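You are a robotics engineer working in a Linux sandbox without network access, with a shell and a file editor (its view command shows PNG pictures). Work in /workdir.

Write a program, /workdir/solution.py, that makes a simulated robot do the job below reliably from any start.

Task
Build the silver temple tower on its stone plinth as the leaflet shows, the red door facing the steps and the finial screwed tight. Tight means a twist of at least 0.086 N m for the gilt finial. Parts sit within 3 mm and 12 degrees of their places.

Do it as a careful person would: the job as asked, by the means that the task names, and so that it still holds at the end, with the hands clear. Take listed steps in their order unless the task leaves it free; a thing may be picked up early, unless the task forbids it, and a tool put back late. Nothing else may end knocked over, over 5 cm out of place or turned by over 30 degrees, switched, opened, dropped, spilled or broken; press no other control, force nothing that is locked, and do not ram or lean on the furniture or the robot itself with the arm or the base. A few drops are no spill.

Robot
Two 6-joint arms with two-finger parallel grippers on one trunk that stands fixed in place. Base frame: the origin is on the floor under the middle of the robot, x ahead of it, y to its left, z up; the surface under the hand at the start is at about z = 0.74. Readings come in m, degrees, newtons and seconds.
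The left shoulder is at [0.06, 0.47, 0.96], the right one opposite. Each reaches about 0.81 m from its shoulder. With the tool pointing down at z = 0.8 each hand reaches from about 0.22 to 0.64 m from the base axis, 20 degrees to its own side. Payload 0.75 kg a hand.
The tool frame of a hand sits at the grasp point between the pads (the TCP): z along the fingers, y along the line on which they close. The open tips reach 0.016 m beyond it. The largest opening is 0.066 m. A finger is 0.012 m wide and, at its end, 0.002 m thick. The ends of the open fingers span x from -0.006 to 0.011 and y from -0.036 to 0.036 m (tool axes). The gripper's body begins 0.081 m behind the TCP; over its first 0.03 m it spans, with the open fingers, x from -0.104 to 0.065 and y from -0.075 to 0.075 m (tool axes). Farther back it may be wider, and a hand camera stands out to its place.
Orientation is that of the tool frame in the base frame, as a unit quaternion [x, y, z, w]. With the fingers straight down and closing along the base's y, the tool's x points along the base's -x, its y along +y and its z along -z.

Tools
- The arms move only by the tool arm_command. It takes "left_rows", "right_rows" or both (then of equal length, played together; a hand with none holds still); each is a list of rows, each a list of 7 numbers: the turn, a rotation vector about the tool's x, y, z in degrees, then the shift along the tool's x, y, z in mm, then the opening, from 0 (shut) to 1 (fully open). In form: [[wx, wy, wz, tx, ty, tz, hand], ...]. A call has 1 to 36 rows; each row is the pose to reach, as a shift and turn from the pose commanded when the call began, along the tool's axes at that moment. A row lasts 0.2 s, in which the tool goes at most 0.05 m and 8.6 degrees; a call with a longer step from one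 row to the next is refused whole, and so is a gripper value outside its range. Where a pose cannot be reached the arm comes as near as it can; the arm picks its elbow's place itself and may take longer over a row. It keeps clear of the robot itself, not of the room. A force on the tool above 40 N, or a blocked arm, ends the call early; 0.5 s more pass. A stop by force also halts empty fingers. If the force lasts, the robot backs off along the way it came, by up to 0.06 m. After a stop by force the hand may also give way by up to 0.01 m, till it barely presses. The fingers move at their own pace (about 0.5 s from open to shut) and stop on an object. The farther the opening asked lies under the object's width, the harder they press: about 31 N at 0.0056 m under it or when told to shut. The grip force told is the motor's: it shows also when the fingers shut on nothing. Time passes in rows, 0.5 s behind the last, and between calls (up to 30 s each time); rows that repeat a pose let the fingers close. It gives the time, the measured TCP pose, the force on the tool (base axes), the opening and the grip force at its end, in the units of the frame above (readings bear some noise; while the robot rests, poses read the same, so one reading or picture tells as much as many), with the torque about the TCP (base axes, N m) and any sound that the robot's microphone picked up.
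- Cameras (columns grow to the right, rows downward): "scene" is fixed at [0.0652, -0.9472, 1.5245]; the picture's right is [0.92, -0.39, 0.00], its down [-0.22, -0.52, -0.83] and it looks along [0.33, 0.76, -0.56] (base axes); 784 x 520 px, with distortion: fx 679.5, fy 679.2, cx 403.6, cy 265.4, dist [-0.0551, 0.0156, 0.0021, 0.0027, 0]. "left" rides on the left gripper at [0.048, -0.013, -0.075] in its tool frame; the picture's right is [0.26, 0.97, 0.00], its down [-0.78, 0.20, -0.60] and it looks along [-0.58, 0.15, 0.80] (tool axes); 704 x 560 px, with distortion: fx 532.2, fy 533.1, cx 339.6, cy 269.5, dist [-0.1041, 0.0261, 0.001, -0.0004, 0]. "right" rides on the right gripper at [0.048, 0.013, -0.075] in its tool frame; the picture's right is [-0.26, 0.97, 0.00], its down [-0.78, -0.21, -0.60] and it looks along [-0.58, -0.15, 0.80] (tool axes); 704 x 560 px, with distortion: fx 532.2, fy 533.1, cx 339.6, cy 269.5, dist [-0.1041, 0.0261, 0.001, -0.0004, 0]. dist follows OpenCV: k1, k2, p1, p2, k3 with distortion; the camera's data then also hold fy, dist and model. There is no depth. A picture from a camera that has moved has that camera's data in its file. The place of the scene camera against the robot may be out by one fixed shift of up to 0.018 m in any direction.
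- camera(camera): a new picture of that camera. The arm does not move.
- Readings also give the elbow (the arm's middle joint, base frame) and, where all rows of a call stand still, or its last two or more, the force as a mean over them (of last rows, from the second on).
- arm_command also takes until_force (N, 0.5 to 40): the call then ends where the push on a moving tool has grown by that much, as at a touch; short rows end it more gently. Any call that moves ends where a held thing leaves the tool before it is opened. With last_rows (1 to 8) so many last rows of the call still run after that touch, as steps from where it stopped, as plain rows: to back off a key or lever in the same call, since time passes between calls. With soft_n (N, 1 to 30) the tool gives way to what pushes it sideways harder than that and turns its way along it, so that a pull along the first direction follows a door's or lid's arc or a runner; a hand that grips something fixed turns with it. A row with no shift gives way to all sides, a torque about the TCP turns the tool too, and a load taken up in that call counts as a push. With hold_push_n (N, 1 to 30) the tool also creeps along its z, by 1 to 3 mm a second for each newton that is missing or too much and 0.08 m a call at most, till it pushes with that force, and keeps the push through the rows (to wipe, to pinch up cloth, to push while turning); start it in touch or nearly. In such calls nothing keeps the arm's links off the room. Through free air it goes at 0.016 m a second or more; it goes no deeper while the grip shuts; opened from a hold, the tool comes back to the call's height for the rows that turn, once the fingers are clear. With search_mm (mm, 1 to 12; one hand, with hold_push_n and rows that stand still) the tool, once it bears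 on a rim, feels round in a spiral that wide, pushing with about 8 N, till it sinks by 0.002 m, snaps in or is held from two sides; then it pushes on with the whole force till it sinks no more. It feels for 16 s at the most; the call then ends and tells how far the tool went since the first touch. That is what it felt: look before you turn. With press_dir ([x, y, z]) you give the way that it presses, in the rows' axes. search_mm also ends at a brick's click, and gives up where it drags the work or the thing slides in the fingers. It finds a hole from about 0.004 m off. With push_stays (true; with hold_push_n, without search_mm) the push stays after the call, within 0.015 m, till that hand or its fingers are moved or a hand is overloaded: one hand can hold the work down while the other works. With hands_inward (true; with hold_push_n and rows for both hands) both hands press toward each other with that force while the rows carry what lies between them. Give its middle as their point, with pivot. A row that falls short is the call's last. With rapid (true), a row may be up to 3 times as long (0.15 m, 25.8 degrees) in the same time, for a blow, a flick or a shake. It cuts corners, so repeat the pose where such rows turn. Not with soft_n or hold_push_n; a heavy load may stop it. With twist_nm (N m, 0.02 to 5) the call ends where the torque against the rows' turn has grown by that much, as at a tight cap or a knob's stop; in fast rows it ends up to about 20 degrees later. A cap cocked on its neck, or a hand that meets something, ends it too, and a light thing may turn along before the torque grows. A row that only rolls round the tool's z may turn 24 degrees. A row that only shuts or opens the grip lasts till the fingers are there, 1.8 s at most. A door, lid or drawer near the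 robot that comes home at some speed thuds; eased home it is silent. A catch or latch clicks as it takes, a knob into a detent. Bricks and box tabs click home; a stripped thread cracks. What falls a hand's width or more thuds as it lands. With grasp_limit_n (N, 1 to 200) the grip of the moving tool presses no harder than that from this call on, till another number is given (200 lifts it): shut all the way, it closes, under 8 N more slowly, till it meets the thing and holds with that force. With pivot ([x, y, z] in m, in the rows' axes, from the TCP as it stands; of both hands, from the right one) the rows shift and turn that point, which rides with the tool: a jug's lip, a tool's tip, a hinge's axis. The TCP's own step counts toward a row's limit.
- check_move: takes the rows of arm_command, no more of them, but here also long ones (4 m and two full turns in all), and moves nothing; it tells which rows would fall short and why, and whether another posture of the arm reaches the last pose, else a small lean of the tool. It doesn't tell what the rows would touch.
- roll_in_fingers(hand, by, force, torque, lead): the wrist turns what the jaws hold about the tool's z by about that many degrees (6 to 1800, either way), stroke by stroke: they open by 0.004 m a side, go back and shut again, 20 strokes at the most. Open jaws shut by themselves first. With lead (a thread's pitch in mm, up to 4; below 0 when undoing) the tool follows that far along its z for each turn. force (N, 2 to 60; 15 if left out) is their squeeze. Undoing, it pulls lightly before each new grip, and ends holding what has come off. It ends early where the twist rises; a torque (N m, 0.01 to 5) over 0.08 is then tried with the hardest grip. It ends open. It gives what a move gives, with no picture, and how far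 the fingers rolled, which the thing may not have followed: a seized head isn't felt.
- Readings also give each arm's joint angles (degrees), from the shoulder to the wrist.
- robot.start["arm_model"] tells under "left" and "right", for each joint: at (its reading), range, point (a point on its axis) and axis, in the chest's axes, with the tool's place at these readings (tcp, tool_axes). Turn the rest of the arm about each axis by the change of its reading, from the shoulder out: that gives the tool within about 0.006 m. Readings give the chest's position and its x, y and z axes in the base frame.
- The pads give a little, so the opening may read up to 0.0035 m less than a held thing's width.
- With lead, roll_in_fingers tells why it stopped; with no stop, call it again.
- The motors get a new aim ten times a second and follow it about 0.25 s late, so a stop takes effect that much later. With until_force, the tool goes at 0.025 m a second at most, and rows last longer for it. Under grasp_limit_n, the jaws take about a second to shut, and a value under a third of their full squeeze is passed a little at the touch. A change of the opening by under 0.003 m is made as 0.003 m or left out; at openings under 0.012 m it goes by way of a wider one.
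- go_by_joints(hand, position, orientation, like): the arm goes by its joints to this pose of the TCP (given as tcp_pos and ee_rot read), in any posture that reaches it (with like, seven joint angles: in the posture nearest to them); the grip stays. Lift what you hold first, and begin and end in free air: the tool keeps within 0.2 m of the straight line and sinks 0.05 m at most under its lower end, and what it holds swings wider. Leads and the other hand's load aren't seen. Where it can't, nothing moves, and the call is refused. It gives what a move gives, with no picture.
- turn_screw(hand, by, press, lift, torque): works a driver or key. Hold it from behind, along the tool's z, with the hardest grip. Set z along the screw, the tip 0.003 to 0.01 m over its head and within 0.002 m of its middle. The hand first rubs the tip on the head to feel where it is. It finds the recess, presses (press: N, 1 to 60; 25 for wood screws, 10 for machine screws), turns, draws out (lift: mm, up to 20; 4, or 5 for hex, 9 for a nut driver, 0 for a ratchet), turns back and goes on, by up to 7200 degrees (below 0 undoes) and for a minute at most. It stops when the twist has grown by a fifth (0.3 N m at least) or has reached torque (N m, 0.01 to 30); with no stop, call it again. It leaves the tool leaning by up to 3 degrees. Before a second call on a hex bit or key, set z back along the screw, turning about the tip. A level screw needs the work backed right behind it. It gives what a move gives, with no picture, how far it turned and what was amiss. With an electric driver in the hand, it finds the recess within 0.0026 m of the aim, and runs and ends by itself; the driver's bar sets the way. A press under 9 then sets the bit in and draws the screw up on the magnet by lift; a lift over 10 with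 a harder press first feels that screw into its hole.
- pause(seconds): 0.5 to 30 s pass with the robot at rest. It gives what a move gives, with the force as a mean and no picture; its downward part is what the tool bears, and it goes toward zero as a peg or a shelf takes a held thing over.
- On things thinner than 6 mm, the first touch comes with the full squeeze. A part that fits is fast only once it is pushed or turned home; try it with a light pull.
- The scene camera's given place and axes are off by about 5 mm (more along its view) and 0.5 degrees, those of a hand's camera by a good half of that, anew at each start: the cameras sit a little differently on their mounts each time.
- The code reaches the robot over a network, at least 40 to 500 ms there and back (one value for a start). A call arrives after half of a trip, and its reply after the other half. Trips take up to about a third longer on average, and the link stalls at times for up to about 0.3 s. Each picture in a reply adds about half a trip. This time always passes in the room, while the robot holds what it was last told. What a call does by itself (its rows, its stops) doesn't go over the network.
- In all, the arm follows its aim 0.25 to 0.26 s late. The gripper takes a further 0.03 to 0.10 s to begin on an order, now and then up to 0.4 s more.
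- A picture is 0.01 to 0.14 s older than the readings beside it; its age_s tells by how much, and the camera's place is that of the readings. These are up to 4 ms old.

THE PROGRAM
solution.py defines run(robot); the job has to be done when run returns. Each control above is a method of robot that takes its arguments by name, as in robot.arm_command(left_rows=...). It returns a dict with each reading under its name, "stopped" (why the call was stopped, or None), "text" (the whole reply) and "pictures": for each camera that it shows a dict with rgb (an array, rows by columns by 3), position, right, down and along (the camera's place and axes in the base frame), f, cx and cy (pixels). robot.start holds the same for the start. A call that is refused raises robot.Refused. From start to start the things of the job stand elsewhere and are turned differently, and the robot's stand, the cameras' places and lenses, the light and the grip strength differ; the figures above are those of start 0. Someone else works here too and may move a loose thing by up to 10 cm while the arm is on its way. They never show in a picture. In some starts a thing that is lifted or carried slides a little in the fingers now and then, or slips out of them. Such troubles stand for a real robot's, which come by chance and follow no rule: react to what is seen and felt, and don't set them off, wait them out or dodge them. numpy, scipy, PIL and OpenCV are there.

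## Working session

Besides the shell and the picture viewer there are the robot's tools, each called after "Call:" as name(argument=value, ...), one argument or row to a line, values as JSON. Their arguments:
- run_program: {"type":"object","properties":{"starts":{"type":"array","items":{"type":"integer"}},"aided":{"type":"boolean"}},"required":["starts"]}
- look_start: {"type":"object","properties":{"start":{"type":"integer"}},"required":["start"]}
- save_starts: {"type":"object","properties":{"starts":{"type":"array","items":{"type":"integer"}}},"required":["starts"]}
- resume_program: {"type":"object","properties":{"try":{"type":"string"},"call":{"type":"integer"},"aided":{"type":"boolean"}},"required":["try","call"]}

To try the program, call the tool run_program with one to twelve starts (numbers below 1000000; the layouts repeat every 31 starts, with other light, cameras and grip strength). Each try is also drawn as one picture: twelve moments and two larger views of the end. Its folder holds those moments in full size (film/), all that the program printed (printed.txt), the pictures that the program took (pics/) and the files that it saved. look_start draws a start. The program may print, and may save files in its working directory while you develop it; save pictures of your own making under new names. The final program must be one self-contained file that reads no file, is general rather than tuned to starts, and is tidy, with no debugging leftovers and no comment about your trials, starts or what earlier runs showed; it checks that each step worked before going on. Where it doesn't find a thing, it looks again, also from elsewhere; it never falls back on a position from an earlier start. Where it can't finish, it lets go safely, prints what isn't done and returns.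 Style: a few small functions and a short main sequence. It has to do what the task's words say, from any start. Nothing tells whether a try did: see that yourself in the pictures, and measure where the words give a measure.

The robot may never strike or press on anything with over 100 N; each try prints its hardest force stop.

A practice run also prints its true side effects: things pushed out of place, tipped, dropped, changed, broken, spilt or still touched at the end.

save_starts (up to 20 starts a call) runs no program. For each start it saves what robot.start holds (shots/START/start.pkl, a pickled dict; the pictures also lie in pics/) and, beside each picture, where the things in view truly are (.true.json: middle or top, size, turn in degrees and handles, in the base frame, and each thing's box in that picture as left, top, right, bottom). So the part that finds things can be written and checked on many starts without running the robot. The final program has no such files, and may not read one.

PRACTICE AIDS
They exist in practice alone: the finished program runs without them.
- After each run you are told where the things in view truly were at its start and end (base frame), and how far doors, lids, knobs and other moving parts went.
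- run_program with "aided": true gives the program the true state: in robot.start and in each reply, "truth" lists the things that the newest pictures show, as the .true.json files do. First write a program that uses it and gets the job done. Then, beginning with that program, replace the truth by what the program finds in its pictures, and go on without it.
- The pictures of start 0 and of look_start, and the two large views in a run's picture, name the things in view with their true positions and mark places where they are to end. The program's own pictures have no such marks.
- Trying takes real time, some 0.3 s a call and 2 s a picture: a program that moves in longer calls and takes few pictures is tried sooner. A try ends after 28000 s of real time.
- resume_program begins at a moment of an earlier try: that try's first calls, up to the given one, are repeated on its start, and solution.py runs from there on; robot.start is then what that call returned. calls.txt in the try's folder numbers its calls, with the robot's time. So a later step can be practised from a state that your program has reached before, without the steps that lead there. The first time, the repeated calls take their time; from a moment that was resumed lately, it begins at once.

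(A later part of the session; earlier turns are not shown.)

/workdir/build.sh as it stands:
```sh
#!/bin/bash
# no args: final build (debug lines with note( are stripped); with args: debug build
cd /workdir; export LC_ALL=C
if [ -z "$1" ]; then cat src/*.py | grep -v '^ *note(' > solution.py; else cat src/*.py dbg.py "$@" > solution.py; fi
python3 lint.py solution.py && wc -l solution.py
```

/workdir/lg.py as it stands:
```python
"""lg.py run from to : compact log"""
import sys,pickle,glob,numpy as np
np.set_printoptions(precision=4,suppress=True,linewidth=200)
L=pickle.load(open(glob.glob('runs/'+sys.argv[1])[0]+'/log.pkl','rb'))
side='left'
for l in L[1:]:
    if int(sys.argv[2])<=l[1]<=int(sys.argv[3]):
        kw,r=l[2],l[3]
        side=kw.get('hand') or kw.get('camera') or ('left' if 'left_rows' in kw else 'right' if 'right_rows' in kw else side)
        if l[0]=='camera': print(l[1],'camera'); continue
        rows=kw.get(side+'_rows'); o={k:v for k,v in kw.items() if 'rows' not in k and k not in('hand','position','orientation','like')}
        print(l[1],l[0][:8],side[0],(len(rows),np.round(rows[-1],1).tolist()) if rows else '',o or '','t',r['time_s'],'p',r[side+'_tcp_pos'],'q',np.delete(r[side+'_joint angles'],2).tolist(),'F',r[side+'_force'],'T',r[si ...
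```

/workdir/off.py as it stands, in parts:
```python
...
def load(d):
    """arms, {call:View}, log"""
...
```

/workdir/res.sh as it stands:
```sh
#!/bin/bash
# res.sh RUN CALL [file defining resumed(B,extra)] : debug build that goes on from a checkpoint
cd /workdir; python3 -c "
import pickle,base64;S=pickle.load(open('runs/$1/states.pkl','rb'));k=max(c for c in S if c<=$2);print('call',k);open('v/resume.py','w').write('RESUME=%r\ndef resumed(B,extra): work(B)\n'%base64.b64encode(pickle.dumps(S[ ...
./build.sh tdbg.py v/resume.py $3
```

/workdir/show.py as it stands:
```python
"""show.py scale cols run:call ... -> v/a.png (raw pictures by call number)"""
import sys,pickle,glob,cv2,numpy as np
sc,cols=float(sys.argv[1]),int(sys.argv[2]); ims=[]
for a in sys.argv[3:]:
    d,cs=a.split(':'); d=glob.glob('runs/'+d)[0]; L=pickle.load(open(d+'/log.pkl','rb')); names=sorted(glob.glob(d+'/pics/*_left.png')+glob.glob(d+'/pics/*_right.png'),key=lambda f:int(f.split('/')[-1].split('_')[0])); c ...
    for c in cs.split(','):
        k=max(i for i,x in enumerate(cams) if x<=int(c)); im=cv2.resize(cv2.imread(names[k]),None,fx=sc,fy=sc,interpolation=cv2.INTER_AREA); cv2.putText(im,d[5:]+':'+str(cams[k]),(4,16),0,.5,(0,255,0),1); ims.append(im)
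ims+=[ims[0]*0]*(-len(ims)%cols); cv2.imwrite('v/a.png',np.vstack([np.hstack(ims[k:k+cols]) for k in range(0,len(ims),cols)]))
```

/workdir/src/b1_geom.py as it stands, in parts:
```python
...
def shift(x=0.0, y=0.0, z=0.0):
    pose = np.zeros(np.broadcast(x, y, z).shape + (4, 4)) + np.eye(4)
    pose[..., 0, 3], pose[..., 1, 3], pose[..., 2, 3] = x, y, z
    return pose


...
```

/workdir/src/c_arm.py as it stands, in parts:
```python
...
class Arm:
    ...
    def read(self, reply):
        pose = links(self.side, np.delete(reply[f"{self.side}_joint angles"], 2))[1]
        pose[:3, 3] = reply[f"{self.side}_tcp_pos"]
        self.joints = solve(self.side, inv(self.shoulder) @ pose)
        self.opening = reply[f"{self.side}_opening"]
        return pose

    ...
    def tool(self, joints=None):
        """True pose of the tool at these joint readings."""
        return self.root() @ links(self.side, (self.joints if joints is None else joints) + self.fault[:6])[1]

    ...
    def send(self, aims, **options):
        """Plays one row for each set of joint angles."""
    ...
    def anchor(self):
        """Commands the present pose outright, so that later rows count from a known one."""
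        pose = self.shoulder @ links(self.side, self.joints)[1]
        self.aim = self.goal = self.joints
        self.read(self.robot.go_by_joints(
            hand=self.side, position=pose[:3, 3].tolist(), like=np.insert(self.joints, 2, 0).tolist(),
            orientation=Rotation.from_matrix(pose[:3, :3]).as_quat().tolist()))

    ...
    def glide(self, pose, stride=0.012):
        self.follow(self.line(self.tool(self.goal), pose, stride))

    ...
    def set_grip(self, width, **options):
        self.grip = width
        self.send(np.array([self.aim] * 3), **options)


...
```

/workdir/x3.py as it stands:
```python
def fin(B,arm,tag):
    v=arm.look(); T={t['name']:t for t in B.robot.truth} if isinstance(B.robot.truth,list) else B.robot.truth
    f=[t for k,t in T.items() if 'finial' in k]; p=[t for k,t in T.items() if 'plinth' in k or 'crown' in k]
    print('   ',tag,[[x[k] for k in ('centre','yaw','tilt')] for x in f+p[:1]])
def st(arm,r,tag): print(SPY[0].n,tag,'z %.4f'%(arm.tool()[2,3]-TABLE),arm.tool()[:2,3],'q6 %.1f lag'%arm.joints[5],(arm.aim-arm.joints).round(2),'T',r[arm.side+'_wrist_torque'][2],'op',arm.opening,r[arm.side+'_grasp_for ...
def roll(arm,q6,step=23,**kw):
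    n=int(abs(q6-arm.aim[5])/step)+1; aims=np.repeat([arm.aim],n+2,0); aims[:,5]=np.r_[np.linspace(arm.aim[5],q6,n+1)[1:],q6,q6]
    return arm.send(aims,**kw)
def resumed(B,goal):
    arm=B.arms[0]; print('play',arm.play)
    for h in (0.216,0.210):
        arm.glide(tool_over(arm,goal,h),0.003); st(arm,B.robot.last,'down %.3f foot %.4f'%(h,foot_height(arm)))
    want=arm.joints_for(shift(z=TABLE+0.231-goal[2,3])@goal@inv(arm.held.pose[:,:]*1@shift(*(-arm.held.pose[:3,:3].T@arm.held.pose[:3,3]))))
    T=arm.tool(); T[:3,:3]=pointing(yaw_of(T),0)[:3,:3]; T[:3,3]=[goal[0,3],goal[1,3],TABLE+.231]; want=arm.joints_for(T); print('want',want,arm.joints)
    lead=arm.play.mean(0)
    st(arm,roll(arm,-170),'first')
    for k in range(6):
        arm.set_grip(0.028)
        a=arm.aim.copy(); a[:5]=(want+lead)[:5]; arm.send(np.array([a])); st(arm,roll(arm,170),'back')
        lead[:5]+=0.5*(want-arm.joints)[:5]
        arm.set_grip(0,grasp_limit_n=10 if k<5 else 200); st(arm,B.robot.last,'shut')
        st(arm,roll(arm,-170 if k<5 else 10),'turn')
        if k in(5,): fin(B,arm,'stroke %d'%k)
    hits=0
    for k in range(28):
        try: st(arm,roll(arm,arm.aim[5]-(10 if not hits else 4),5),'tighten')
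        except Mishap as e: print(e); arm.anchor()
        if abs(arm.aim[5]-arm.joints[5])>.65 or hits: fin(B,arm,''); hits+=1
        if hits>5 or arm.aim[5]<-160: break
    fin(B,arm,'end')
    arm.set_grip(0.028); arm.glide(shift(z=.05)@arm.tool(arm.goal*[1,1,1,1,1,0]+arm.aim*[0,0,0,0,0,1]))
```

Call:
resume_program(
  try="018_start0",
  call=763,
  aided=true,
)

```text
start 0: the program ran to its end; ended at 1591 s after 57 calls; force stops 0; side effects: none; picture: runs/021_start0/film.png
truly, at the start (base frame, m): stone plinth middle [0.417, 0.02, 0.851], turned 99.0 degrees; silver terrace middle [0.539, 0.017, 0.747], turned -13.0 degrees; silver shrine room middle [0.292, -0.177, 0.755], turned -87.0 degrees; widest silver roof middle [0.3, 0.16, 0.748], turned -104.0 degrees; gilt spacer middle [0.257, -0.011, 0.745], turned -95.0 degrees; wide silver roof middle [0.533, -0.24, 0.748], turned -129.0 degrees; gilt spacer middle [0.534, 0.178, 0.745], turned 150.0 degrees; medium silver roof middle [0.307, 0.303, 0.748], turned -74.0 degrees; gilt spacer middle [0.29, -0.106, 0.745], turned 72.0 degrees; narrow silver roof middle [0.604, -0.133, 0.748], turned 16.0 degrees; gilt spacer middle [0.479, -0.168, 0.745], turned 140.0 degrees; narrowest silver roof middle [0.355, -0.276, 0.748], turned 144.0 degrees; silver crown block middle [0.311, -0.044, 0.745], turned 19.0 degrees; gilt finial middle [0.467, -0.088, 0.749], turned 21.0 degrees; red polish stick middle [0.259, -0.42, 0.767], turned -100.0 degrees
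truly, at the end (base frame, m): stone plinth middle [0.39, 0.042, 0.851], turned 99.0 degrees; silver terrace middle [0.381, 0.041, 0.775], turned 8.0 degrees; silver shrine room middle [0.381, 0.041, 0.797], turned 98.0 degrees; widest silver roof middle [0.381, 0.041, 0.82], turned 9.0 degrees; wide silver roof middle [0.381, 0.041, 0.848], turned -81.0 degrees; medium silver roof middle [0.381, 0.041, 0.876], turned 99.0 degrees; narrow silver roof middle [0.381, 0.041, 0.904], turned 98.0 degrees; gilt spacer middle [0.381, 0.041, 0.918], turned 7.0 degrees; narrowest silver roof middle [0.381, 0.041, 0.932], turned 6.0 degrees; silver crown block middle [0.381, 0.041, 0.946], turned -85.0 degrees; gilt finial middle [0.381, 0.041, 0.969], turned -41.0 degrees; red polish stick middle [0.259, -0.42, 0.767], turned -100.0 degrees; blue polish stick middle [0.259, -0.484, 0.767], turned -93.0 degrees; white finishing mop middle [0.325, -0.475, 0.748], turned -90.0 degrees; yellow calico mop middle [0.325, -0.405, 0.748], turned -90.0 degrees; duster middle [0.466, -0.511, 0.758], its own corners [[0.551, -0.454, 0.744], [0.538, -0.532, 0.766], [0.374, -0.563, 0.744], [0.419, -0.432, 0.741]], 26% lying open
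   0.17  0.07 -0.18] T 0.08 op 0.0166 8.7 
31 back z 0.2344 [0.3796 0.0424] q6 169.8 lag [-0.05 -1.66  0.02 -0.03 -0.31  0.2 ] T -0.04 op 0.0278 0.0 
32 shut z 0.2344 [0.3798 0.0425] q6 169.8 lag [-0.03 -1.68  0.04 -0.03 -0.32  0.22] T 0.07 op 0.0166 31.4 
33 turn z 0.2341 [0.3793 0.043 ] q6 10.3 lag [-0.04 -1.45 -0.41 -0.03 -0.09 -0.28] T 0.06 op 0.0166 30.5 
    stroke 5 [[[0.381, 0.041, 0.969], 139.0, 0], [[0.39, 0.042, 0.851], 99.0, 0]]
35 tighten z 0.2341 [0.3793 0.0431] q6 0.4 lag [-0.03 -1.43 -0.46 -0.03 -0.07 -0.37] T 0.1 op 0.0166 30.8 
36 tighten z 0.2340 [0.3795 0.0433] q6 -9.7 lag [-0.   -1.52 -0.31 -0.03 -0.23 -0.35] T 0.08 op 0.0166 31.3 
37 tighten z 0.2339 [0.3795 0.0434] q6 -19.6 lag [ 0.   -1.39 -0.56 -0.03 -0.   -0.43] T 0.04 op 0.0166 30.9 
38 tighten z 0.2340 [0.3795 0.0434] q6 -29.7 lag [-0.03 -1.39 -0.56  0.07 -0.01 -0.27] T 0.04 op 0.0166 30.9 
39 tighten z 0.2340 [0.3797 0.0434] q6 -39.6 lag [-0.02 -1.42 -0.5   0.07 -0.03 -0.36] T 0.0 op 0.0166 31.1 
40 tighten z 0.2340 [0.3797 0.0434] q6 -49.6 lag [-0.02 -1.42 -0.5   0.07 -0.03 -0.36] T 0.0 op 0.0166 30.6 
41 tighten z 0.2340 [0.3798 0.0434] q6 -59.6 lag [-0.01 -1.55 -0.28  0.07 -0.22 -0.36] T 0.01 op 0.0166 31.0 
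42 tighten z 0.2338 [0.3799 0.0434] q6 -69.6 lag [-0.   -1.46 -0.48  0.07 -0.01 -0.44] T 0.01 op 0.0166 30.7 
43 tighten z 0.2338 [0.3799 0.0434] q6 -79.7 lag [-0.   -1.46 -0.48  0.07 -0.01 -0.34] T 0.05 op 0.0166 31.1 
44 tighten z 0.2338 [0.38   0.0433] q6 -89.6 lag [ 0.   -1.5  -0.4   0.07 -0.05 -0.44] T 0.02 op 0.0166 30.6 
45 tighten z 0.2338 [0.38   0.0433] q6 -99.8 lag [ 0.   -1.39 -0.59  0.07  0.14 -0.24] T 0.04 op 0.0166 30.9 
46 tighten z 0.2338 [0.38   0.0432] q6 -109.5 lag [-0.01 -1.41 -0.55  0.07  0.12 -0.55] T 0.06 op 0.0166 31.2 
47 tighten z 0.2338 [0.38   0.0431] q6 -119.6 lag [-0.01 -1.44 -0.51  0.07  0.1  -0.35] T 0.09 op 0.0166 30.8 
48 tighten z 0.2337 [0.38  0.043] q6 -129.7 lag [-0.02 -1.46 -0.49  0.07  0.1  -0.26] T 0.03 op 0.0166 30.7 
49 tighten z 0.2337 [0.38   0.0429] q6 -139.8 lag [-0.02 -1.49 -0.43  0.07  0.07 -0.17] T 0.08 op 0.0166 31.1 
50 tighten z 0.2336 [0.3799 0.0428] q6 -149.7 lag [-0.04 -1.5  -0.45  0.07  0.09 -0.28] T 0.03 op 0.0166 31.1 
51 tighten z 0.2335 [0.3799 0.0428] q6 -159.6 lag [-0.   -1.39 -0.64 -0.03  0.27 -0.44] T 0.07 op 0.0166 30.8 
52 tighten z 0.2335 [0.3799 0.0427] q6 -169.9 lag [-0.01 -1.41 -0.6  -0.03  0.26 -0.15] T 0.1 op 0.0166 31.2 
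    end [[[0.381, 0.041, 0.969], -41.0, 0], [[0.39, 0.042, 0.851], 99.0, 0]]
```

```bash
cd /workdir && python3 - <<'EOF'
s=open('x3.py').read()
i=s.index("    for k in range(6):")
s=s[:i]+"""    for k in range(10):
        arm.set_grip(0.028)
        a=arm.aim.copy(); a[:5]=(want+lead)[:5]; arm.send(np.array([a])); st(arm,roll(arm,170),'back')
        lead[:5]+=0.5*(want-arm.joints)[:5]
        arm.set_grip(0,grasp_limit_n=10 if k<6 else 200)
        if k<6: st(arm,roll(arm,-170),'turn'); continue
        try:
            for q in (110,50,-10,-70,-130,-170): st(arm,roll(arm,q,6,twist_nm=0.1),'turn')
        except Mishap as e: print(B.robot.last['text'][-500:]); st(arm,B.robot.last,'stop'); fin(B,arm,'stop'); break
        fin(B,arm,'stroke %d'%k)
    for k in range(7):
        try: st(arm,roll(arm,arm.aim[5]-(0.7 if k<4 else 3),5),'tighten')
        except Mishap as e: print(e); arm.anchor()
        if k>1: fin(B,arm,'')
    arm.set_grip(0.028); arm.glide(shift(z=.05)@arm.tool(arm.goal*[1,1,1,1,1,0]+arm.aim*[0,0,0,0,0,1]))
"""
open('x4.py','w').write(s)
EOF
./res.sh 018_start0 763 x4.py
```

```text
call 763
1331 solution.py
```

Call:
resume_program(
  try="018_start0",
  call=763,
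  aided=true,
)

```text
start 0: the program ran to its end; ended at 1637 s after 75 calls; force stops 0; side effects: none; picture: runs/022_start0/film.png
truly, at the start (base frame, m): stone plinth middle [0.417, 0.02, 0.851], turned 99.0 degrees; silver terrace middle [0.539, 0.017, 0.747], turned -13.0 degrees; silver shrine room middle [0.292, -0.177, 0.755], turned -87.0 degrees; widest silver roof middle [0.3, 0.16, 0.748], turned -104.0 degrees; gilt spacer middle [0.257, -0.011, 0.745], turned -95.0 degrees; wide silver roof middle [0.533, -0.24, 0.748], turned -129.0 degrees; gilt spacer middle [0.534, 0.178, 0.745], turned 150.0 degrees; medium silver roof middle [0.307, 0.303, 0.748], turned -74.0 degrees; gilt spacer middle [0.29, -0.106, 0.745], turned 72.0 degrees; narrow silver roof middle [0.604, -0.133, 0.748], turned 16.0 degrees; gilt spacer middle [0.479, -0.168, 0.745], turned 140.0 degrees; narrowest silver roof middle [0.355, -0.276, 0.748], turned 144.0 degrees; silver crown block middle [0.311, -0.044, 0.745], turned 19.0 degrees; gilt finial middle [0.467, -0.088, 0.749], turned 21.0 degrees; red polish stick middle [0.259, -0.42, 0.767], turned -100.0 degrees
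truly, at the end (base frame, m): stone plinth middle [0.395, 0.038, 0.851], turned 71.0 degrees; silver terrace middle [0.386, 0.041, 0.775], turned -20.0 degrees; silver shrine room middle [0.386, 0.041, 0.797], turned 70.0 degrees; widest silver roof middle [0.386, 0.042, 0.82], turned -19.0 degrees; wide silver roof middle [0.386, 0.042, 0.848], turned -110.0 degrees; medium silver roof middle [0.386, 0.042, 0.876], turned 70.0 degrees; narrow silver roof middle [0.386, 0.042, 0.904], turned 69.0 degrees; gilt spacer middle [0.386, 0.042, 0.918], turned -23.0 degrees; narrowest silver roof middle [0.386, 0.041, 0.932], turned -25.0 degrees; silver crown block middle [0.386, 0.041, 0.946], turned -117.0 degrees; gilt finial middle [0.386, 0.041, 0.969], turned -104.0 degrees; red polish stick middle [0.259, -0.42, 0.767], turned -100.0 degrees; blue polish stick middle [0.259, -0.484, 0.767], turned -93.0 degrees; white finishing mop middle [0.325, -0.475, 0.748], turned -90.0 degrees; yellow calico mop middle [0.325, -0.405, 0.748], turned -90.0 degrees; duster middle [0.466, -0.511, 0.758], its own corners [[0.551, -0.454, 0.744], [0.538, -0.532, 0.766], [0.374, -0.563, 0.744], [0.419, -0.432, 0.741]], 26% lying open
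-0.17] T 0.0 op 0.0141 31.3 
52 turn z 0.2317 [0.3839 0.0469] q6 -69.7 lag [ 0.19 -1.34 -0.5   0.37 -0.28 -0.31] T 0.04 op 0.0134 30.9 
53 turn z 0.2325 [0.3832 0.0434] q6 -129.4 lag [ 0.02 -1.23 -0.53  0.07  0.44 -0.57] T 0.12 op 0.0128 31.1 
54 turn z 0.2331 [0.3823 0.0416] q6 -169.4 lag [-0.1  -1.3  -0.3  -0.13  0.48 -0.59] T 0.12 op 0.0128 30.9 
    stroke 7 [[[0.377, 0.046, 0.971], -79.0, 3], [[0.385, 0.038, 0.854], 82.0, 3]]
58 back z 0.2323 [0.3772 0.041 ] q6 169.7 lag [-0.39 -1.38 -0.34 -0.28 -0.22  0.35] T -0.1 op 0.0282 1.5 
  [call 60 arm_command stopped: stopped in row 4 (left hand): the torque grew by the amount asked; the commanded pose is now the measured one]
227]
right_force: [-0.2, 0.0, 0.7]
right_wrist_torque: [-0.02, -0.01, 0.03]
right_opening: 0.0659
right_grasp_force: 0.1
right_joint angles: [4.6, -36.5, 0.0, 109.7, 0.4, 80.6, -0.5]
right_elbow: [-0.07, -0.4801, 1.237]
left joints allow a turn about the tool's z of: [330.0, -20.0]
chest position: [-0.0, 0.0001, 0.96]
chest axes: [[1.0, 0.0, 0.0], [0.0, 1.0, -0.0001], [0.0, 0.0001, 1.0]]
stopped in row 4 (left hand): the torque grew by the amount asked; the commanded pose is now the measured one
60 stop z 0.2318 [0.3831 0.0455] q6 155.3 lag [0. 0. 0. 0. 0. 0.] T -0.08 op 0.0163 31.0 
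    stop [[[0.385, 0.04, 0.969], -93.0, 0], [[0.394, 0.038, 0.852], 72.0, 0]]
62 tighten z 0.2316 [0.3831 0.0458] q6 155.4 lag [-0.02  0.08 -0.17  0.1   0.1  -0.81] T 0.06 op 0.0163 30.9 
63 tighten z 0.2316 [0.3834 0.046 ] q6 154.9 lag [ 0.02  0.07 -0.15  0.1   0.09 -0.97] T 0.13 op 0.0163 30.9 
64 tighten z 0.2315 [0.3837 0.0466] q6 154.2 lag [ 0.09  0.05 -0.15  0.1  -0.   -1.01] T 0.15 op 0.0163 31.0 
     [[[0.386, 0.041, 0.969], -95.0, 0], [[0.394, 0.038, 0.851], 72.0, 0]]
66 tighten z 0.2314 [0.3839 0.0469] q6 153.3 lag [ 0.12  0.09 -0.23  0.1   0.04 -0.77] T 0.17 op 0.0163 31.3 
     [[[0.386, 0.041, 0.969], -95.0, 0], [[0.395, 0.038, 0.851], 72.0, 0]]
68 tighten z 0.2314 [0.3842 0.0471] q6 150.4 lag [ 0.16  0.08 -0.22  0.1   0.03 -0.84] T 0.13 op 0.0163 31.2 
     [[[0.386, 0.041, 0.969], -98.0, 0], [[0.395, 0.038, 0.851], 72.0, 0]]
70 tighten z 0.2312 [0.3843 0.0473] q6 147.5 lag [ 0.18  0.11 -0.31  0.1   0.1  -1.01] T 0.14 op 0.0163 31.1 
     [[[0.386, 0.041, 0.969], -101.0, 0], [[0.395, 0.038, 0.851], 71.0, 0]]
72 tighten z 0.2313 [0.3845 0.0473] q6 144.7 lag [ 0.16  0.08 -0.23  0.2   0.05 -1.13] T 0.15 op 0.0163 31.0 
     [[[0.386, 0.041, 0.969], -104.0, 0], [[0.395, 0.038, 0.851], 71.0, 0]]
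```

```bash
cd /workdir; cat runs/022_start0/printed.txt | cut -c1-200 | sed -n 16,44p; python3 show.py 0.9 2 018_start5:260,262
```

```text
28 turn z 0.2297 [0.376  0.0405] q6 -169.8 lag [-0.55 -1.47 -0.54 -0.33 -0.09 -0.18] T 0.06 op 0.0166 8.9 
31 back z 0.2290 [0.3795 0.0427] q6 169.7 lag [-0.19 -1.55 -0.56 -0.23  0.01  0.27] T -0.05 op 0.0282 0.7 
33 turn z 0.2291 [0.3774 0.0414] q6 -169.9 lag [-0.42 -1.49 -0.66 -0.33  0.04 -0.15] T 0.03 op 0.0166 9.3 
36 back z 0.2323 [0.3802 0.0422] q6 169.7 lag [-0.19 -1.5  -0.22 -0.23 -0.15  0.3 ] T -0.05 op 0.0282 1.0 
38 turn z 0.2316 [0.3753 0.0394] q6 110.4 lag [-0.68 -1.6  -0.18 -0.53 -0.38 -0.39] T 0.05 op 0.016 31.2 
39 turn z 0.2321 [0.3773 0.0426] q6 50.0 lag [-0.35 -1.27 -0.67 -0.43 -0.33 -0.04] T 0.02 op 0.016 31.1 
40 turn z 0.2320 [0.378  0.0429] q6 -9.7 lag [-0.26 -1.34 -0.56 -0.43 -0.36 -0.26] T -0.01 op 0.016 30.8 
41 turn z 0.2315 [0.3797 0.0439] q6 -69.8 lag [-0.12 -1.5  -0.37 -0.23 -0.48 -0.23] T 0.04 op 0.016 30.7 
42 turn z 0.2309 [0.3808 0.0443] q6 -129.8 lag [-0.12 -1.37 -0.71  0.07 -0.08 -0.22] T 0.01 op 0.016 30.8 
43 turn z 0.2307 [0.3805 0.0438] q6 -170.0 lag [-0.14 -1.57 -0.41 -0.03 -0.29 -0.04] T 0.04 op 0.016 31.0 
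    stroke 6 [[[0.38, 0.044, 0.969], -97.0, 0], [[0.389, 0.045, 0.851], 96.0, 0]]
47 back z 0.2307 [0.3822 0.0439] q6 169.9 lag [-0.03 -1.54 -0.33  0.07 -0.05  0.07] T -0.04 op 0.0282 0.1 
49 turn z 0.2310 [0.3764 0.0405] q6 110.3 lag [-0.53 -1.52 -0.31 -0.53 -0.29 -0.32] T 0.08 op 0.0144 30.6 
50 turn z 0.2330 [0.3781 0.0424] q6 50.2 lag [-0.33 -1.4  -0.13 -0.33 -0.59 -0.23] T 0.04 op 0.0141 30.9 
51 turn z 0.2329 [0.3784 0.0429] q6 -9.8 lag [-0.28 -1.2  -0.5  -0.33 -0.32 -0.17] T 0.0 op 0.0141 31.3 
52 turn z 0.2317 [0.3839 0.0469] q6 -69.7 lag [ 0.19 -1.34 -0.5   0.37 -0.28 -0.31] T 0.04 op 0.0134 30.9 
53 turn z 0.2325 [0.3832 0.0434] q6 -129.4 lag [ 0.02 -1.23 -0.53  0.07  0.44 -0.57] T 0.12 op 0.0128 31.1 
54 turn z 0.2331 [0.3823 0.0416] q6 -169.4 lag [-0.1  -1.3  -0.3  -0.13  0.48 -0.59] T 0.12 op 0.0128 30.9 
    stroke 7 [[[0.377, 0.046, 0.971], -79.0, 3], [[0.385, 0.038, 0.854], 82.0, 3]]
58 back z 0.2323 [0.3772 0.041 ] q6 169.7 lag [-0.39 -1.38 -0.34 -0.28 -0.22  0.35] T -0.1 op 0.0282 1.5 
  [call 60 arm_command stopped: stopped in row 4 (left hand): the torque grew by the amount asked; the commanded pose is now the measured one]
227]
right_force: [-0.2, 0.0, 0.7]
right_wrist_torque: [-0.02, -0.01, 0.03]
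right_opening: 0.0659
right_grasp_force: 0.1
right_joint angles: [4.6, -36.5, 0.0, 109.7, 0.4, 80.6, -0.5]
right_elbow: [-0.07, -0.4801, 1.237]
left joints allow a turn about the tool's z of: [330.0, -20.0]
```

```bash
cd /workdir && cat runs/022_start0/printed.txt | cut -c1-200 | sed -n 1,16p; python3 - <<'EOF'
import pickle
L=pickle.load(open('/workdir/runs/022_start0/log.pkl','rb'))
print([ (l[1],l[3]['truth']) for l in L[1:] if l[0]=='camera'][0][1][:40].__repr__()[:1500])
EOF
```

```text
play [[-0.0932 -2.6424 -0.7291 -0.0166 -0.3488 -0.0488]
 [ 0.1199 -0.2309 -0.0616  0.0458  0.2183  0.3392]]
1 down 0.216 foot 0.2160 z 0.2360 [0.3801 0.0433] q6 -25.7 lag [-0.1  -2.76  0.14  0.18 -0.51  0.17] T -0.03 op 0.0166 29.8 
2 down 0.210 foot 0.2134 z 0.2334 [0.3797 0.0428] q6 -25.7 lag [-0.13 -2.68  0.65  0.08 -0.89  0.14] T -0.03 op 0.0166 30.8 
want [ 51.9708  38.6047  48.4076   3.2017  92.9725 -25.9472] [ 52.3369  40.209   45.0877   2.301   96.2019 -25.6629]
3 first z 0.2331 [0.3796 0.0428] q6 -169.7 lag [-0.14 -2.19 -0.28  0.08 -0.05 -0.35] T 0.03 op 0.017 30.8 
6 back z 0.2308 [0.3801 0.0415] q6 169.8 lag [-0.06 -1.26 -0.74  0.02  0.48  0.16] T -0.07 op 0.0278 0.7 
8 turn z 0.2309 [0.3753 0.0397] q6 -170.0 lag [-0.44 -1.35 -0.58 -0.38 -0.09 -0.02] T 0.05 op 0.0173 8.4 
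11 back z 0.2318 [0.3796 0.0416] q6 169.8 lag [-0.1  -1.28 -0.53 -0.08  0.28  0.15] T -0.05 op 0.0282 0.1 
13 turn z 0.2314 [0.3753 0.0395] q6 -169.7 lag [-0.53 -1.43 -0.34 -0.28 -0.15 -0.28] T 0.05 op 0.0166 8.4 
16 back z 0.2305 [0.3793 0.0419] q6 169.8 lag [-0.18 -1.31 -0.64 -0.03  0.32  0.21] T -0.05 op 0.0278 0.6 
18 turn z 0.2303 [0.3751 0.0394] q6 -169.7 lag [-0.59 -1.48 -0.39 -0.33 -0.06 -0.3 ] T 0.08 op 0.0166 9.0 
21 back z 0.2313 [0.3793 0.0424] q6 169.5 lag [-0.13 -1.52 -0.16 -0.23 -0.26  0.51] T -0.07 op 0.0282 1.1 
23 turn z 0.2305 [0.3752 0.0398] q6 -169.9 lag [-0.62 -1.29 -0.73 -0.33  0.18 -0.06] T 0.02 op 0.0166 9.1 
26 back z 0.2305 [0.3794 0.042 ] q6 169.8 lag [-0.16 -1.41 -0.49 -0.33  0.1   0.2 ] T -0.04 op 0.0282 1.2 
28 turn z 0.2297 [0.376  0.0405] q6 -169.8 lag [-0.55 -1.47 -0.54 -0.33 -0.09 -0.18] T 0.06 op 0.0166 8.9 
[{'name': 'stone plinth', 'centre': [0.389, 0.045, 0.851], 'size': [0.11, 0.128, 0.222], 'yaw': 96.0, 'tilt': 0, 'foot_top_z': [0.74, 0.962]}, {'name': 'silver terrace', 'centre': [0.38, 0.044, 0.775], 'size': [0.058, 0.058, 0.014], 'yaw': 5.0, 'tilt': 0, 'foot_top_z': [0.768, 0.782]}, {'name': 'silver shrine room', 'centre': [0.38, 0.044, 0.797], 'size': [0.034, 0.034, 0.03], 'yaw': 95.0, 'tilt': 0, 'foot_top_z': [0.782, 0.812]}, {'name': 'widest silver roof', 'centre': [0.379, 0.045, 0.82], 'size': [0.058, 0.058, 0.017], 'yaw': 7.0, 'tilt': 0, 'foot_top_z': [0.812, 0.829]}, {'name': 'wide silver roof', 'centre': [0.379, 0.045, 0.848], 'size': [0.051, 0.051, 0.017], 'yaw': -84.0, 'tilt': 0, 'foot_top_z': [0.84, 0.857]}, {'name': 'medium silver roof', 'centre': [0.38, 0.045, 0.876], 'size': [0.044, 0.044, 0.017], 'yaw': 96.0, 'tilt': 0, 'foot_top_z': [0.868, 0.885]}, {'name': 'narrow silver roof', 'centre': [0.38, 0.045, 0.904], 'size':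 [0.037, 0.037, 0.017], 'yaw': 96.0, 'tilt': 0, 'foot_top_z': [0.896, 0.913]}, {'name': 'gilt spacer', 'centre': [0.38, 0.045, 0.918], 'size': [0.02, 0.02, 0.011], 'yaw': 6.0, 'tilt': 0, 'foot_top_z': [0.913, 0.924]}, {'name': 'narrowest silver roof', 'centre': [0.38, 0.045, 0.932], 'size': [0.03, 0.03, 0.017], 'yaw': 6.0, 'tilt': 0, 'foot_top_z': [0.924, 0.941]}, {'name': 'silver crown block', 'centre': [0.38, 0.044, 0.946], 'size': [0.022, 0.022, 0.01], 'yaw': -87.0, 'tilt': 0, 'foot_top_z': [0.941, 0.951]}, {'name': 'gilt finial', 'centre': 
```

View /workdir/v/a.png

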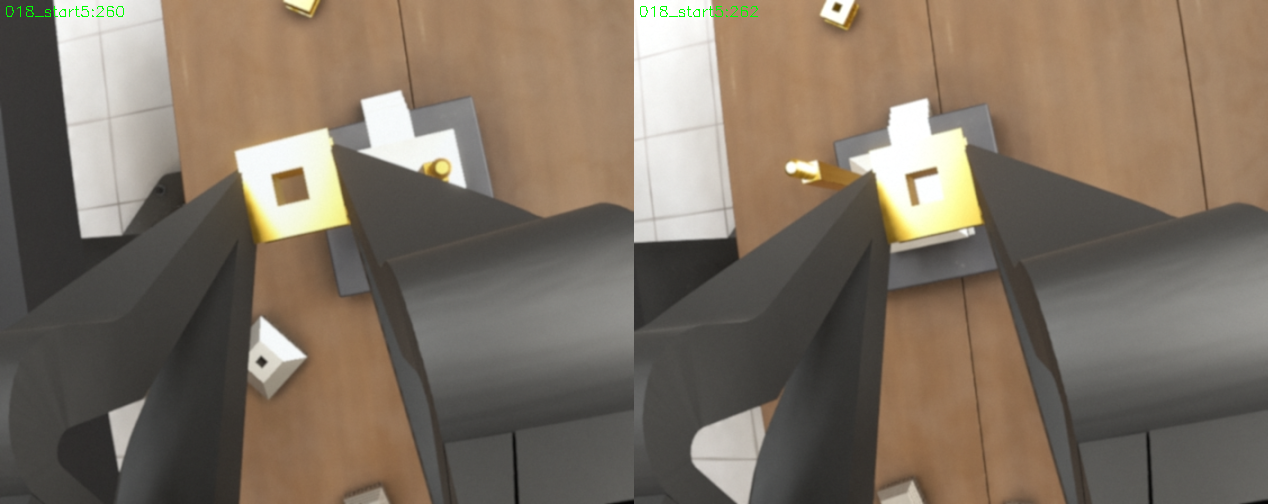

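```bash
cd /workdir && cat runs/021_start0/printed.txt | cut -c1-200 | sed -n 3,24p; python3 lg.py 022_start0 3 14 | cut -c1-260;  python3 lg.py 021_start0 3 14 | cut -c1-260; python3 show.py 0.6 4 022_start0:44,55,61,73 021_start0:34,53 020_start0:9,25
```

```text
1 down 0.216 foot 0.2160 z 0.2360 [0.3801 0.0433] q6 -25.7 lag [-0.1  -2.88  0.35  0.17 -0.7   0.17] T -0.03 op 0.0166 29.8 
2 down 0.210 foot 0.2133 z 0.2333 [0.3797 0.0428] q6 -25.7 lag [-0.13 -2.79  0.84  0.08 -1.06  0.13] T -0.03 op 0.0166 30.8 
want [ 51.9708  38.6047  48.4076   3.2017  92.9725 -25.9393] [ 52.3369  40.3232  44.9028   2.3018  96.3724 -25.656 ]
3 first z 0.2330 [0.3797 0.0428] q6 -169.8 lag [-0.13 -2.21 -0.27  0.08 -0.05 -0.24] T 0.04 op 0.017 30.8 
6 back z 0.2275 [0.381 0.042] q6 169.6 lag [ 0.01 -1.79 -0.44  0.12  0.22  0.43] T -0.05 op 0.0278 0.1 
7 shut z 0.2275 [0.3802 0.0416] q6 170.0 lag [-0.09 -1.85 -0.33  0.12  0.07  0.03] T -0.04 op 0.0166 8.3 
8 turn z 0.2270 [0.3806 0.0426] q6 -170.0 lag [ 0.05 -1.78 -0.54  0.02  0.1  -0.03] T 0.07 op 0.0166 8.6 
11 back z 0.2294 [0.3802 0.0423] q6 169.7 lag [-0.01 -1.99 -0.05  0.07 -0.24  0.3 ] T 0.01 op 0.0278 0.1 
12 shut z 0.2297 [0.3801 0.0422] q6 170.1 lag [-0.02 -1.89 -0.16  0.07 -0.12 -0.11] T -0.01 op 0.0173 8.4 
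13 turn z 0.2290 [0.3795 0.0426] q6 -170.0 lag [-0.05 -1.78 -0.5   0.07  0.01 -0.02] T 0.06 op 0.0166 8.1 
16 back z 0.2285 [0.38  0.042] q6 169.9 lag [-0.05 -1.87 -0.57  0.07  0.32  0.08] T -0.04 op 0.0278 0.1 
17 shut z 0.2287 [0.3801 0.0422] q6 169.9 lag [-0.03 -1.85 -0.58  0.07  0.3   0.1 ] T -0.02 op 0.0173 9.0 
18 turn z 0.2286 [0.3803 0.0426] q6 -169.8 lag [ 0.01 -1.89 -0.52  0.07  0.18 -0.16] T 0.02 op 0.0173 8.5 
21 back z 0.2300 [0.38   0.0424] q6 169.9 lag [-0.05 -1.83 -0.59  0.07  0.29  0.1 ] T -0.02 op 0.0285 0.1 
22 shut z 0.2301 [0.38   0.0425] q6 169.9 lag [-0.04 -1.81 -0.61  0.07  0.29  0.1 ] T -0.05 op 0.017 9.1 
23 turn z 0.2303 [0.3801 0.0428] q6 -169.9 lag [-0.02 -1.76 -0.66  0.07  0.29 -0.06] T 0.04 op 0.017 7.6 
26 back z 0.2328 [0.3804 0.0425] q6 169.8 lag [-0.02 -1.71 -0.38  0.07  0.15  0.24] T -0.01 op 0.0282 0.1 
27 shut z 0.2305 [0.3796 0.0428] q6 169.8 lag [-0.07 -1.66 -0.9   0.07  0.43  0.19] T -0.02 op 0.0173 8.4 
28 turn z 0.2311 [0.3798 0.0436] q6 -169.8 lag [-0.05 -1.71 -0.7   0.17  0.07 -0.18] T 0.08 op 0.0166 8.7 
31 back z 0.2344 [0.3796 0.0424] q6 169.8 lag [-0.05 -1.66  0.02 -0.03 -0.31  0.2 ] T -0.04 op 0.0278 0.0 
32 shut z 0.2344 [0.3798 0.0425] q6 169.8 lag [-0.03 -1.68  0.04 -0.03 -0.32  0.22] T 0.07 op 0.0166 31.4 
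33 turn z 0.2341 [0.3793 0.043 ] q6 10.3 lag [-0.04 -1.45 -0.41 -0.03 -0.09 -0.28] T 0.06 op 0.0166 30.5 
3 arm_comm l (9, [-0.0, -0.0, 144.5, 0.0, 0.0, 0.0, 0.0])  t 1471.8 p [0.3794, 0.043, 0.9749] q [52.3, 39.8, 46.0, 2.3, 95.3, -169.7] F [12.4, -17.1, 4.0] T [0.3, 0.31, 0.03] op 0.017 30.8    
4 arm_comm l (3, [0.0, 0.0, -0.0, 0.0, -0.0, 0.0, 0.4])  t 1473.3 p [0.3792, 0.0436, 0.9765] q [52.3, 39.7, 45.8, 2.3, 95.6, -169.7] F [-7.2, 8.6, -8.2] T [-0.42, -0.23, 0.0] op 0.0278 0.2    
5 arm_comm l (1, [-0.9, 0.4, -0.3, 1.2, 0.8, 8.4, 0.4])  t 1474.2 p [0.3798, 0.0415, 0.9666] q [52.2, 39.6, 47.9, 3.0, 93.1, -169.9] F [16.7, -23.4, 7.3] T [0.43, 0.18, 0.0] op 0.0282 0.4    
6 arm_comm l (17, [-0.0, 0.0, 20.0, 0.0, -0.0, 0.0, 0.4])  t 1478.3 p [0.3799, 0.0417, 0.9728] q [52.1, 38.6, 48.4, 3.2, 92.6, 169.9] F [10.0, -13.0, 5.6] T [0.33, 0.34, -0.07] op 0.0278 0.7    
7 arm_comm l (3, [-0.0, 0.0, -0.0, 0.0, 0.0, 0.0, 0.0]) {'grasp_limit_n': 10} t 1480.7 p [0.3756, 0.0391, 0.9731] q [52.4, 38.6, 48.4, 3.6, 92.8, 170.0] F [7.0, -11.4, 5.7] T [0.33, 0.39, -0.07] op 0.0173 8.5    
8 arm_comm l (17, [-0.0, -0.0, -20.0, 0.0, 0.0, 0.0, 0.0])  t 1484.8 p [0.3751, 0.0399, 0.9729] q [52.4, 38.7, 48.4, 3.6, 93.0, -170.0] F [-10.9, 10.0, 0.2] T [-0.14, 0.09, 0.05] op 0.0173 8.4    
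9 arm_comm l (3, [-0.0, -0.0, -0.0, 0.0, -0.0, 0.0, 0.4])  t 1486.3 p [0.3786, 0.0424, 0.973] q [52.1, 38.7, 48.4, 3.1, 93.0, -170.0] F [-3.4, 6.0, -3.1] T [0.17, 0.22, -0.05] op 0.0282 0.0    
10 arm_comm l (1, [0.0, -0.2, -0.0, -0.3, -0.4, -0.1, 0.4])  t 1487.2 p [0.3787, 0.0424, 0.9732] q [52.1, 38.7, 48.4, 3.1, 93.0, -170.0] F [0.7, -1.7, 0.3] T [0.23, 0.28, -0.01] op 0.0282 0.2    
11 arm_comm l (17, [0.0, -0.0, 20.0, 0.0, -0.0, 0.0, 0.4])  t 1491.3 p [0.3794, 0.0418, 0.9738] q [52.1, 38.7, 48.2, 3.3, 92.9, 169.9] F [-2.5, 2.6, -2.4] T [-0.09, 0.09, -0.05] op 0.0282 0.1    
12 arm_comm l (3, [0.0, -0.0, 0.0, 0.0, 0.0, 0.0, 0.0]) {'grasp_limit_n': 10} t 1493.6 p [0.3753, 0.0392, 0.9739] q [52.5, 38.7, 48.2, 3.6, 93.0, 169.9] F [-7.2, 4.2, -0.1] T [-0.15, -0.27, 0.02] op 0.0166 8.4    
13 arm_comm l (17, [0.0, -0.0, -20.0, 0.0, 0.0, 0.0, 0.0])  t 1497.8 p [0.3751, 0.0397, 0.9734] q [52.5, 38.8, 48.2, 3.5, 93.2, -169.7] F [-3.5, 0.0, 1.2] T [0.29, 0.01, 0.05] op 0.0166 8.4    
14 arm_comm l (3, [0.0, -0.0, 0.0, 0.0, -0.0, 0.0, 0.4])  t 1499.2 p [0.3789, 0.0423, 0.9733] q [52.1, 38.8, 48.2, 3.1, 93.1, -170.0] F [-1.4, -0.3, -1.2] T [0.12, -0.05, -0.01] op 0.0278 0.1    
3 arm_comm l (9, [-0.0, -0.0, 144.5, 0.0, 0.0, 0.0, 0.0])  t 1471.8 p [0.3795, 0.043, 0.9748] q [52.3, 39.8, 46.0, 2.3, 95.3, -169.8] F [9.5, -13.6, 2.1] T [0.17, 0.12, 0.04] op 0.017 30.8    
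4 arm_comm l (3, [0.0, 0.0, -0.0, 0.0, -0.0, 0.0, 0.4])  t 1473.3 p [0.3797, 0.0429, 0.9728] q [52.3, 39.8, 46.4, 2.3, 94.8, -169.8] F [17.7, -24.0, 5.6] T [0.4, 0.21, -0.01] op 0.0278 0.2    
5 arm_comm l (1, [-0.9, 0.4, -0.3, 1.2, 0.8, 8.4, 0.4])  t 1474.2 p [0.3797, 0.0417, 0.9671] q [52.2, 39.7, 47.6, 3.0, 93.5, -169.9] F [17.0, -24.0, 8.2] T [0.47, 0.16, 0.01] op 0.0278 0.2    
6 arm_comm l (17, [-0.0, 0.0, 20.0, 0.0, -0.0, 0.0, 0.4])  t 1478.3 p [0.3808, 0.0422, 0.9694] q [52.0, 39.1, 48.2, 3.1, 92.8, 169.6] F [9.7, -12.4, 3.1] T [0.25, 0.19, -0.05] op 0.0278 0.1    
7 arm_comm l (3, [-0.0, 0.0, -0.0, 0.0, 0.0, 0.0, 0.0]) {'grasp_limit_n': 10} t 1480.5 p [0.38, 0.0418, 0.9694] q [52.1, 39.1, 48.3, 3.1, 92.8, 170.0] F [9.1, -10.8, 2.6] T [0.19, 0.24, -0.04] op 0.0166 8.3    
8 arm_comm l (17, [-0.0, -0.0, -20.0, 0.0, 0.0, 0.0, 0.0])  t 1484.5 p [0.3804, 0.0428, 0.969] q [52.0, 39.1, 48.4, 3.2, 92.8, -169.9] F [-3.2, 4.1, -0.6] T [0.05, -0.08, 0.07] op 0.0166 8.6    
9 arm_comm l (3, [-0.0, -0.0, -0.0, 0.0, -0.0, 0.0, 0.4])  t 1486.0 p [0.3804, 0.0427, 0.9692] q [52.0, 39.1, 48.4, 3.2, 92.8, -169.9] F [2.2, -2.7, -0.6] T [0.05, 0.15, -0.04] op 0.0278 0.0    
10 arm_comm l (1, [-0.1, 0.0, 0.0, -0.5, 0.2, -1.8, 0.4])  t 1487.0 p [0.3804, 0.0427, 0.9694] q [52.0, 39.0, 48.4, 3.2, 92.8, -169.9] F [0.3, -0.4, -4.3] T [-0.41, -0.18, -0.03] op 0.0278 0.0    
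11 arm_comm l (17, [-0.0, 0.0, 20.0, 0.0, -0.0, 0.0, 0.4])  t 1491.1 p [0.38, 0.0425, 0.9714] q [52.0, 39.0, 48.2, 3.2, 93.1, 169.7] F [-9.2, 11.7, -8.8] T [-0.33, -0.37, 0.01] op 0.0278 0.1    
12 arm_comm l (3, [0.0, -0.0, 0.0, 0.0, 0.0, 0.0, 0.0]) {'grasp_limit_n': 10} t 1493.2 p [0.3799, 0.0424, 0.9717] q [52.0, 39.0, 48.1, 3.2, 93.1, 170.1] F [7.7, -7.1, 1.5] T [0.22, 0.31, -0.01] op 0.0173 8.4    
13 arm_comm l (17, [0.0, -0.0, -20.0, 0.0, 0.0, 0.0, 0.0])  t 1497.3 p [0.3793, 0.0428, 0.971] q [52.0, 38.9, 48.3, 3.2, 93.1, -170.0] F [-4.7, 5.4, 0.0] T [-0.1, -0.24, 0.06] op 0.0166 8.1    
14 arm_comm l (3, [0.0, 0.0, -0.0, 0.0, -0.0, 0.0, 0.4])  t 1498.8 p [0.3797, 0.0425, 0.9719] q [52.0, 38.9, 48.2, 3.2, 93.1, -170.0] F [-3.5, 4.2, -4.1] T [-0.16, -0.02, 0.01] op 0.0278 0.1    
```

```bash
cd /workdir && ls runs/022_start0/film runs/022_start0/pics | head -40; python3 - <<'EOF'
import cv2,glob,numpy as np
fs=sorted(glob.glob('/workdir/runs/022_start0/film/*'))
ims=[cv2.imread(f) for f in fs]; print([i.shape for i in ims])
EOF
```

```text
runs/022_start0/film:
00_1464s.png
01_1464s.png
02_1543s.png
03_1543s.png
04_1543s.png
05_1543s.png
06_1625s.png
07_1625s.png
08_1625s.png
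09_1625s.png
10_1637s.png
11_1637s.png

runs/022_start0/pics:
870_left.json
870_left.png
881_left.json
881_left.png
887_left.json
887_left.png
892_left.json
892_left.png
894_left.json
894_left.png
896_left.json
896_left.png
898_left.json
898_left.png
900_left.json
900_left.png
[(400, 640, 3), (400, 640, 3), (400, 640, 3), (400, 640, 3), (400, 640, 3), (400, 640, 3), (400, 640, 3), (400, 640, 3), (400, 640, 3), (400, 640, 3), (400, 640, 3), (400, 640, 3)]
```

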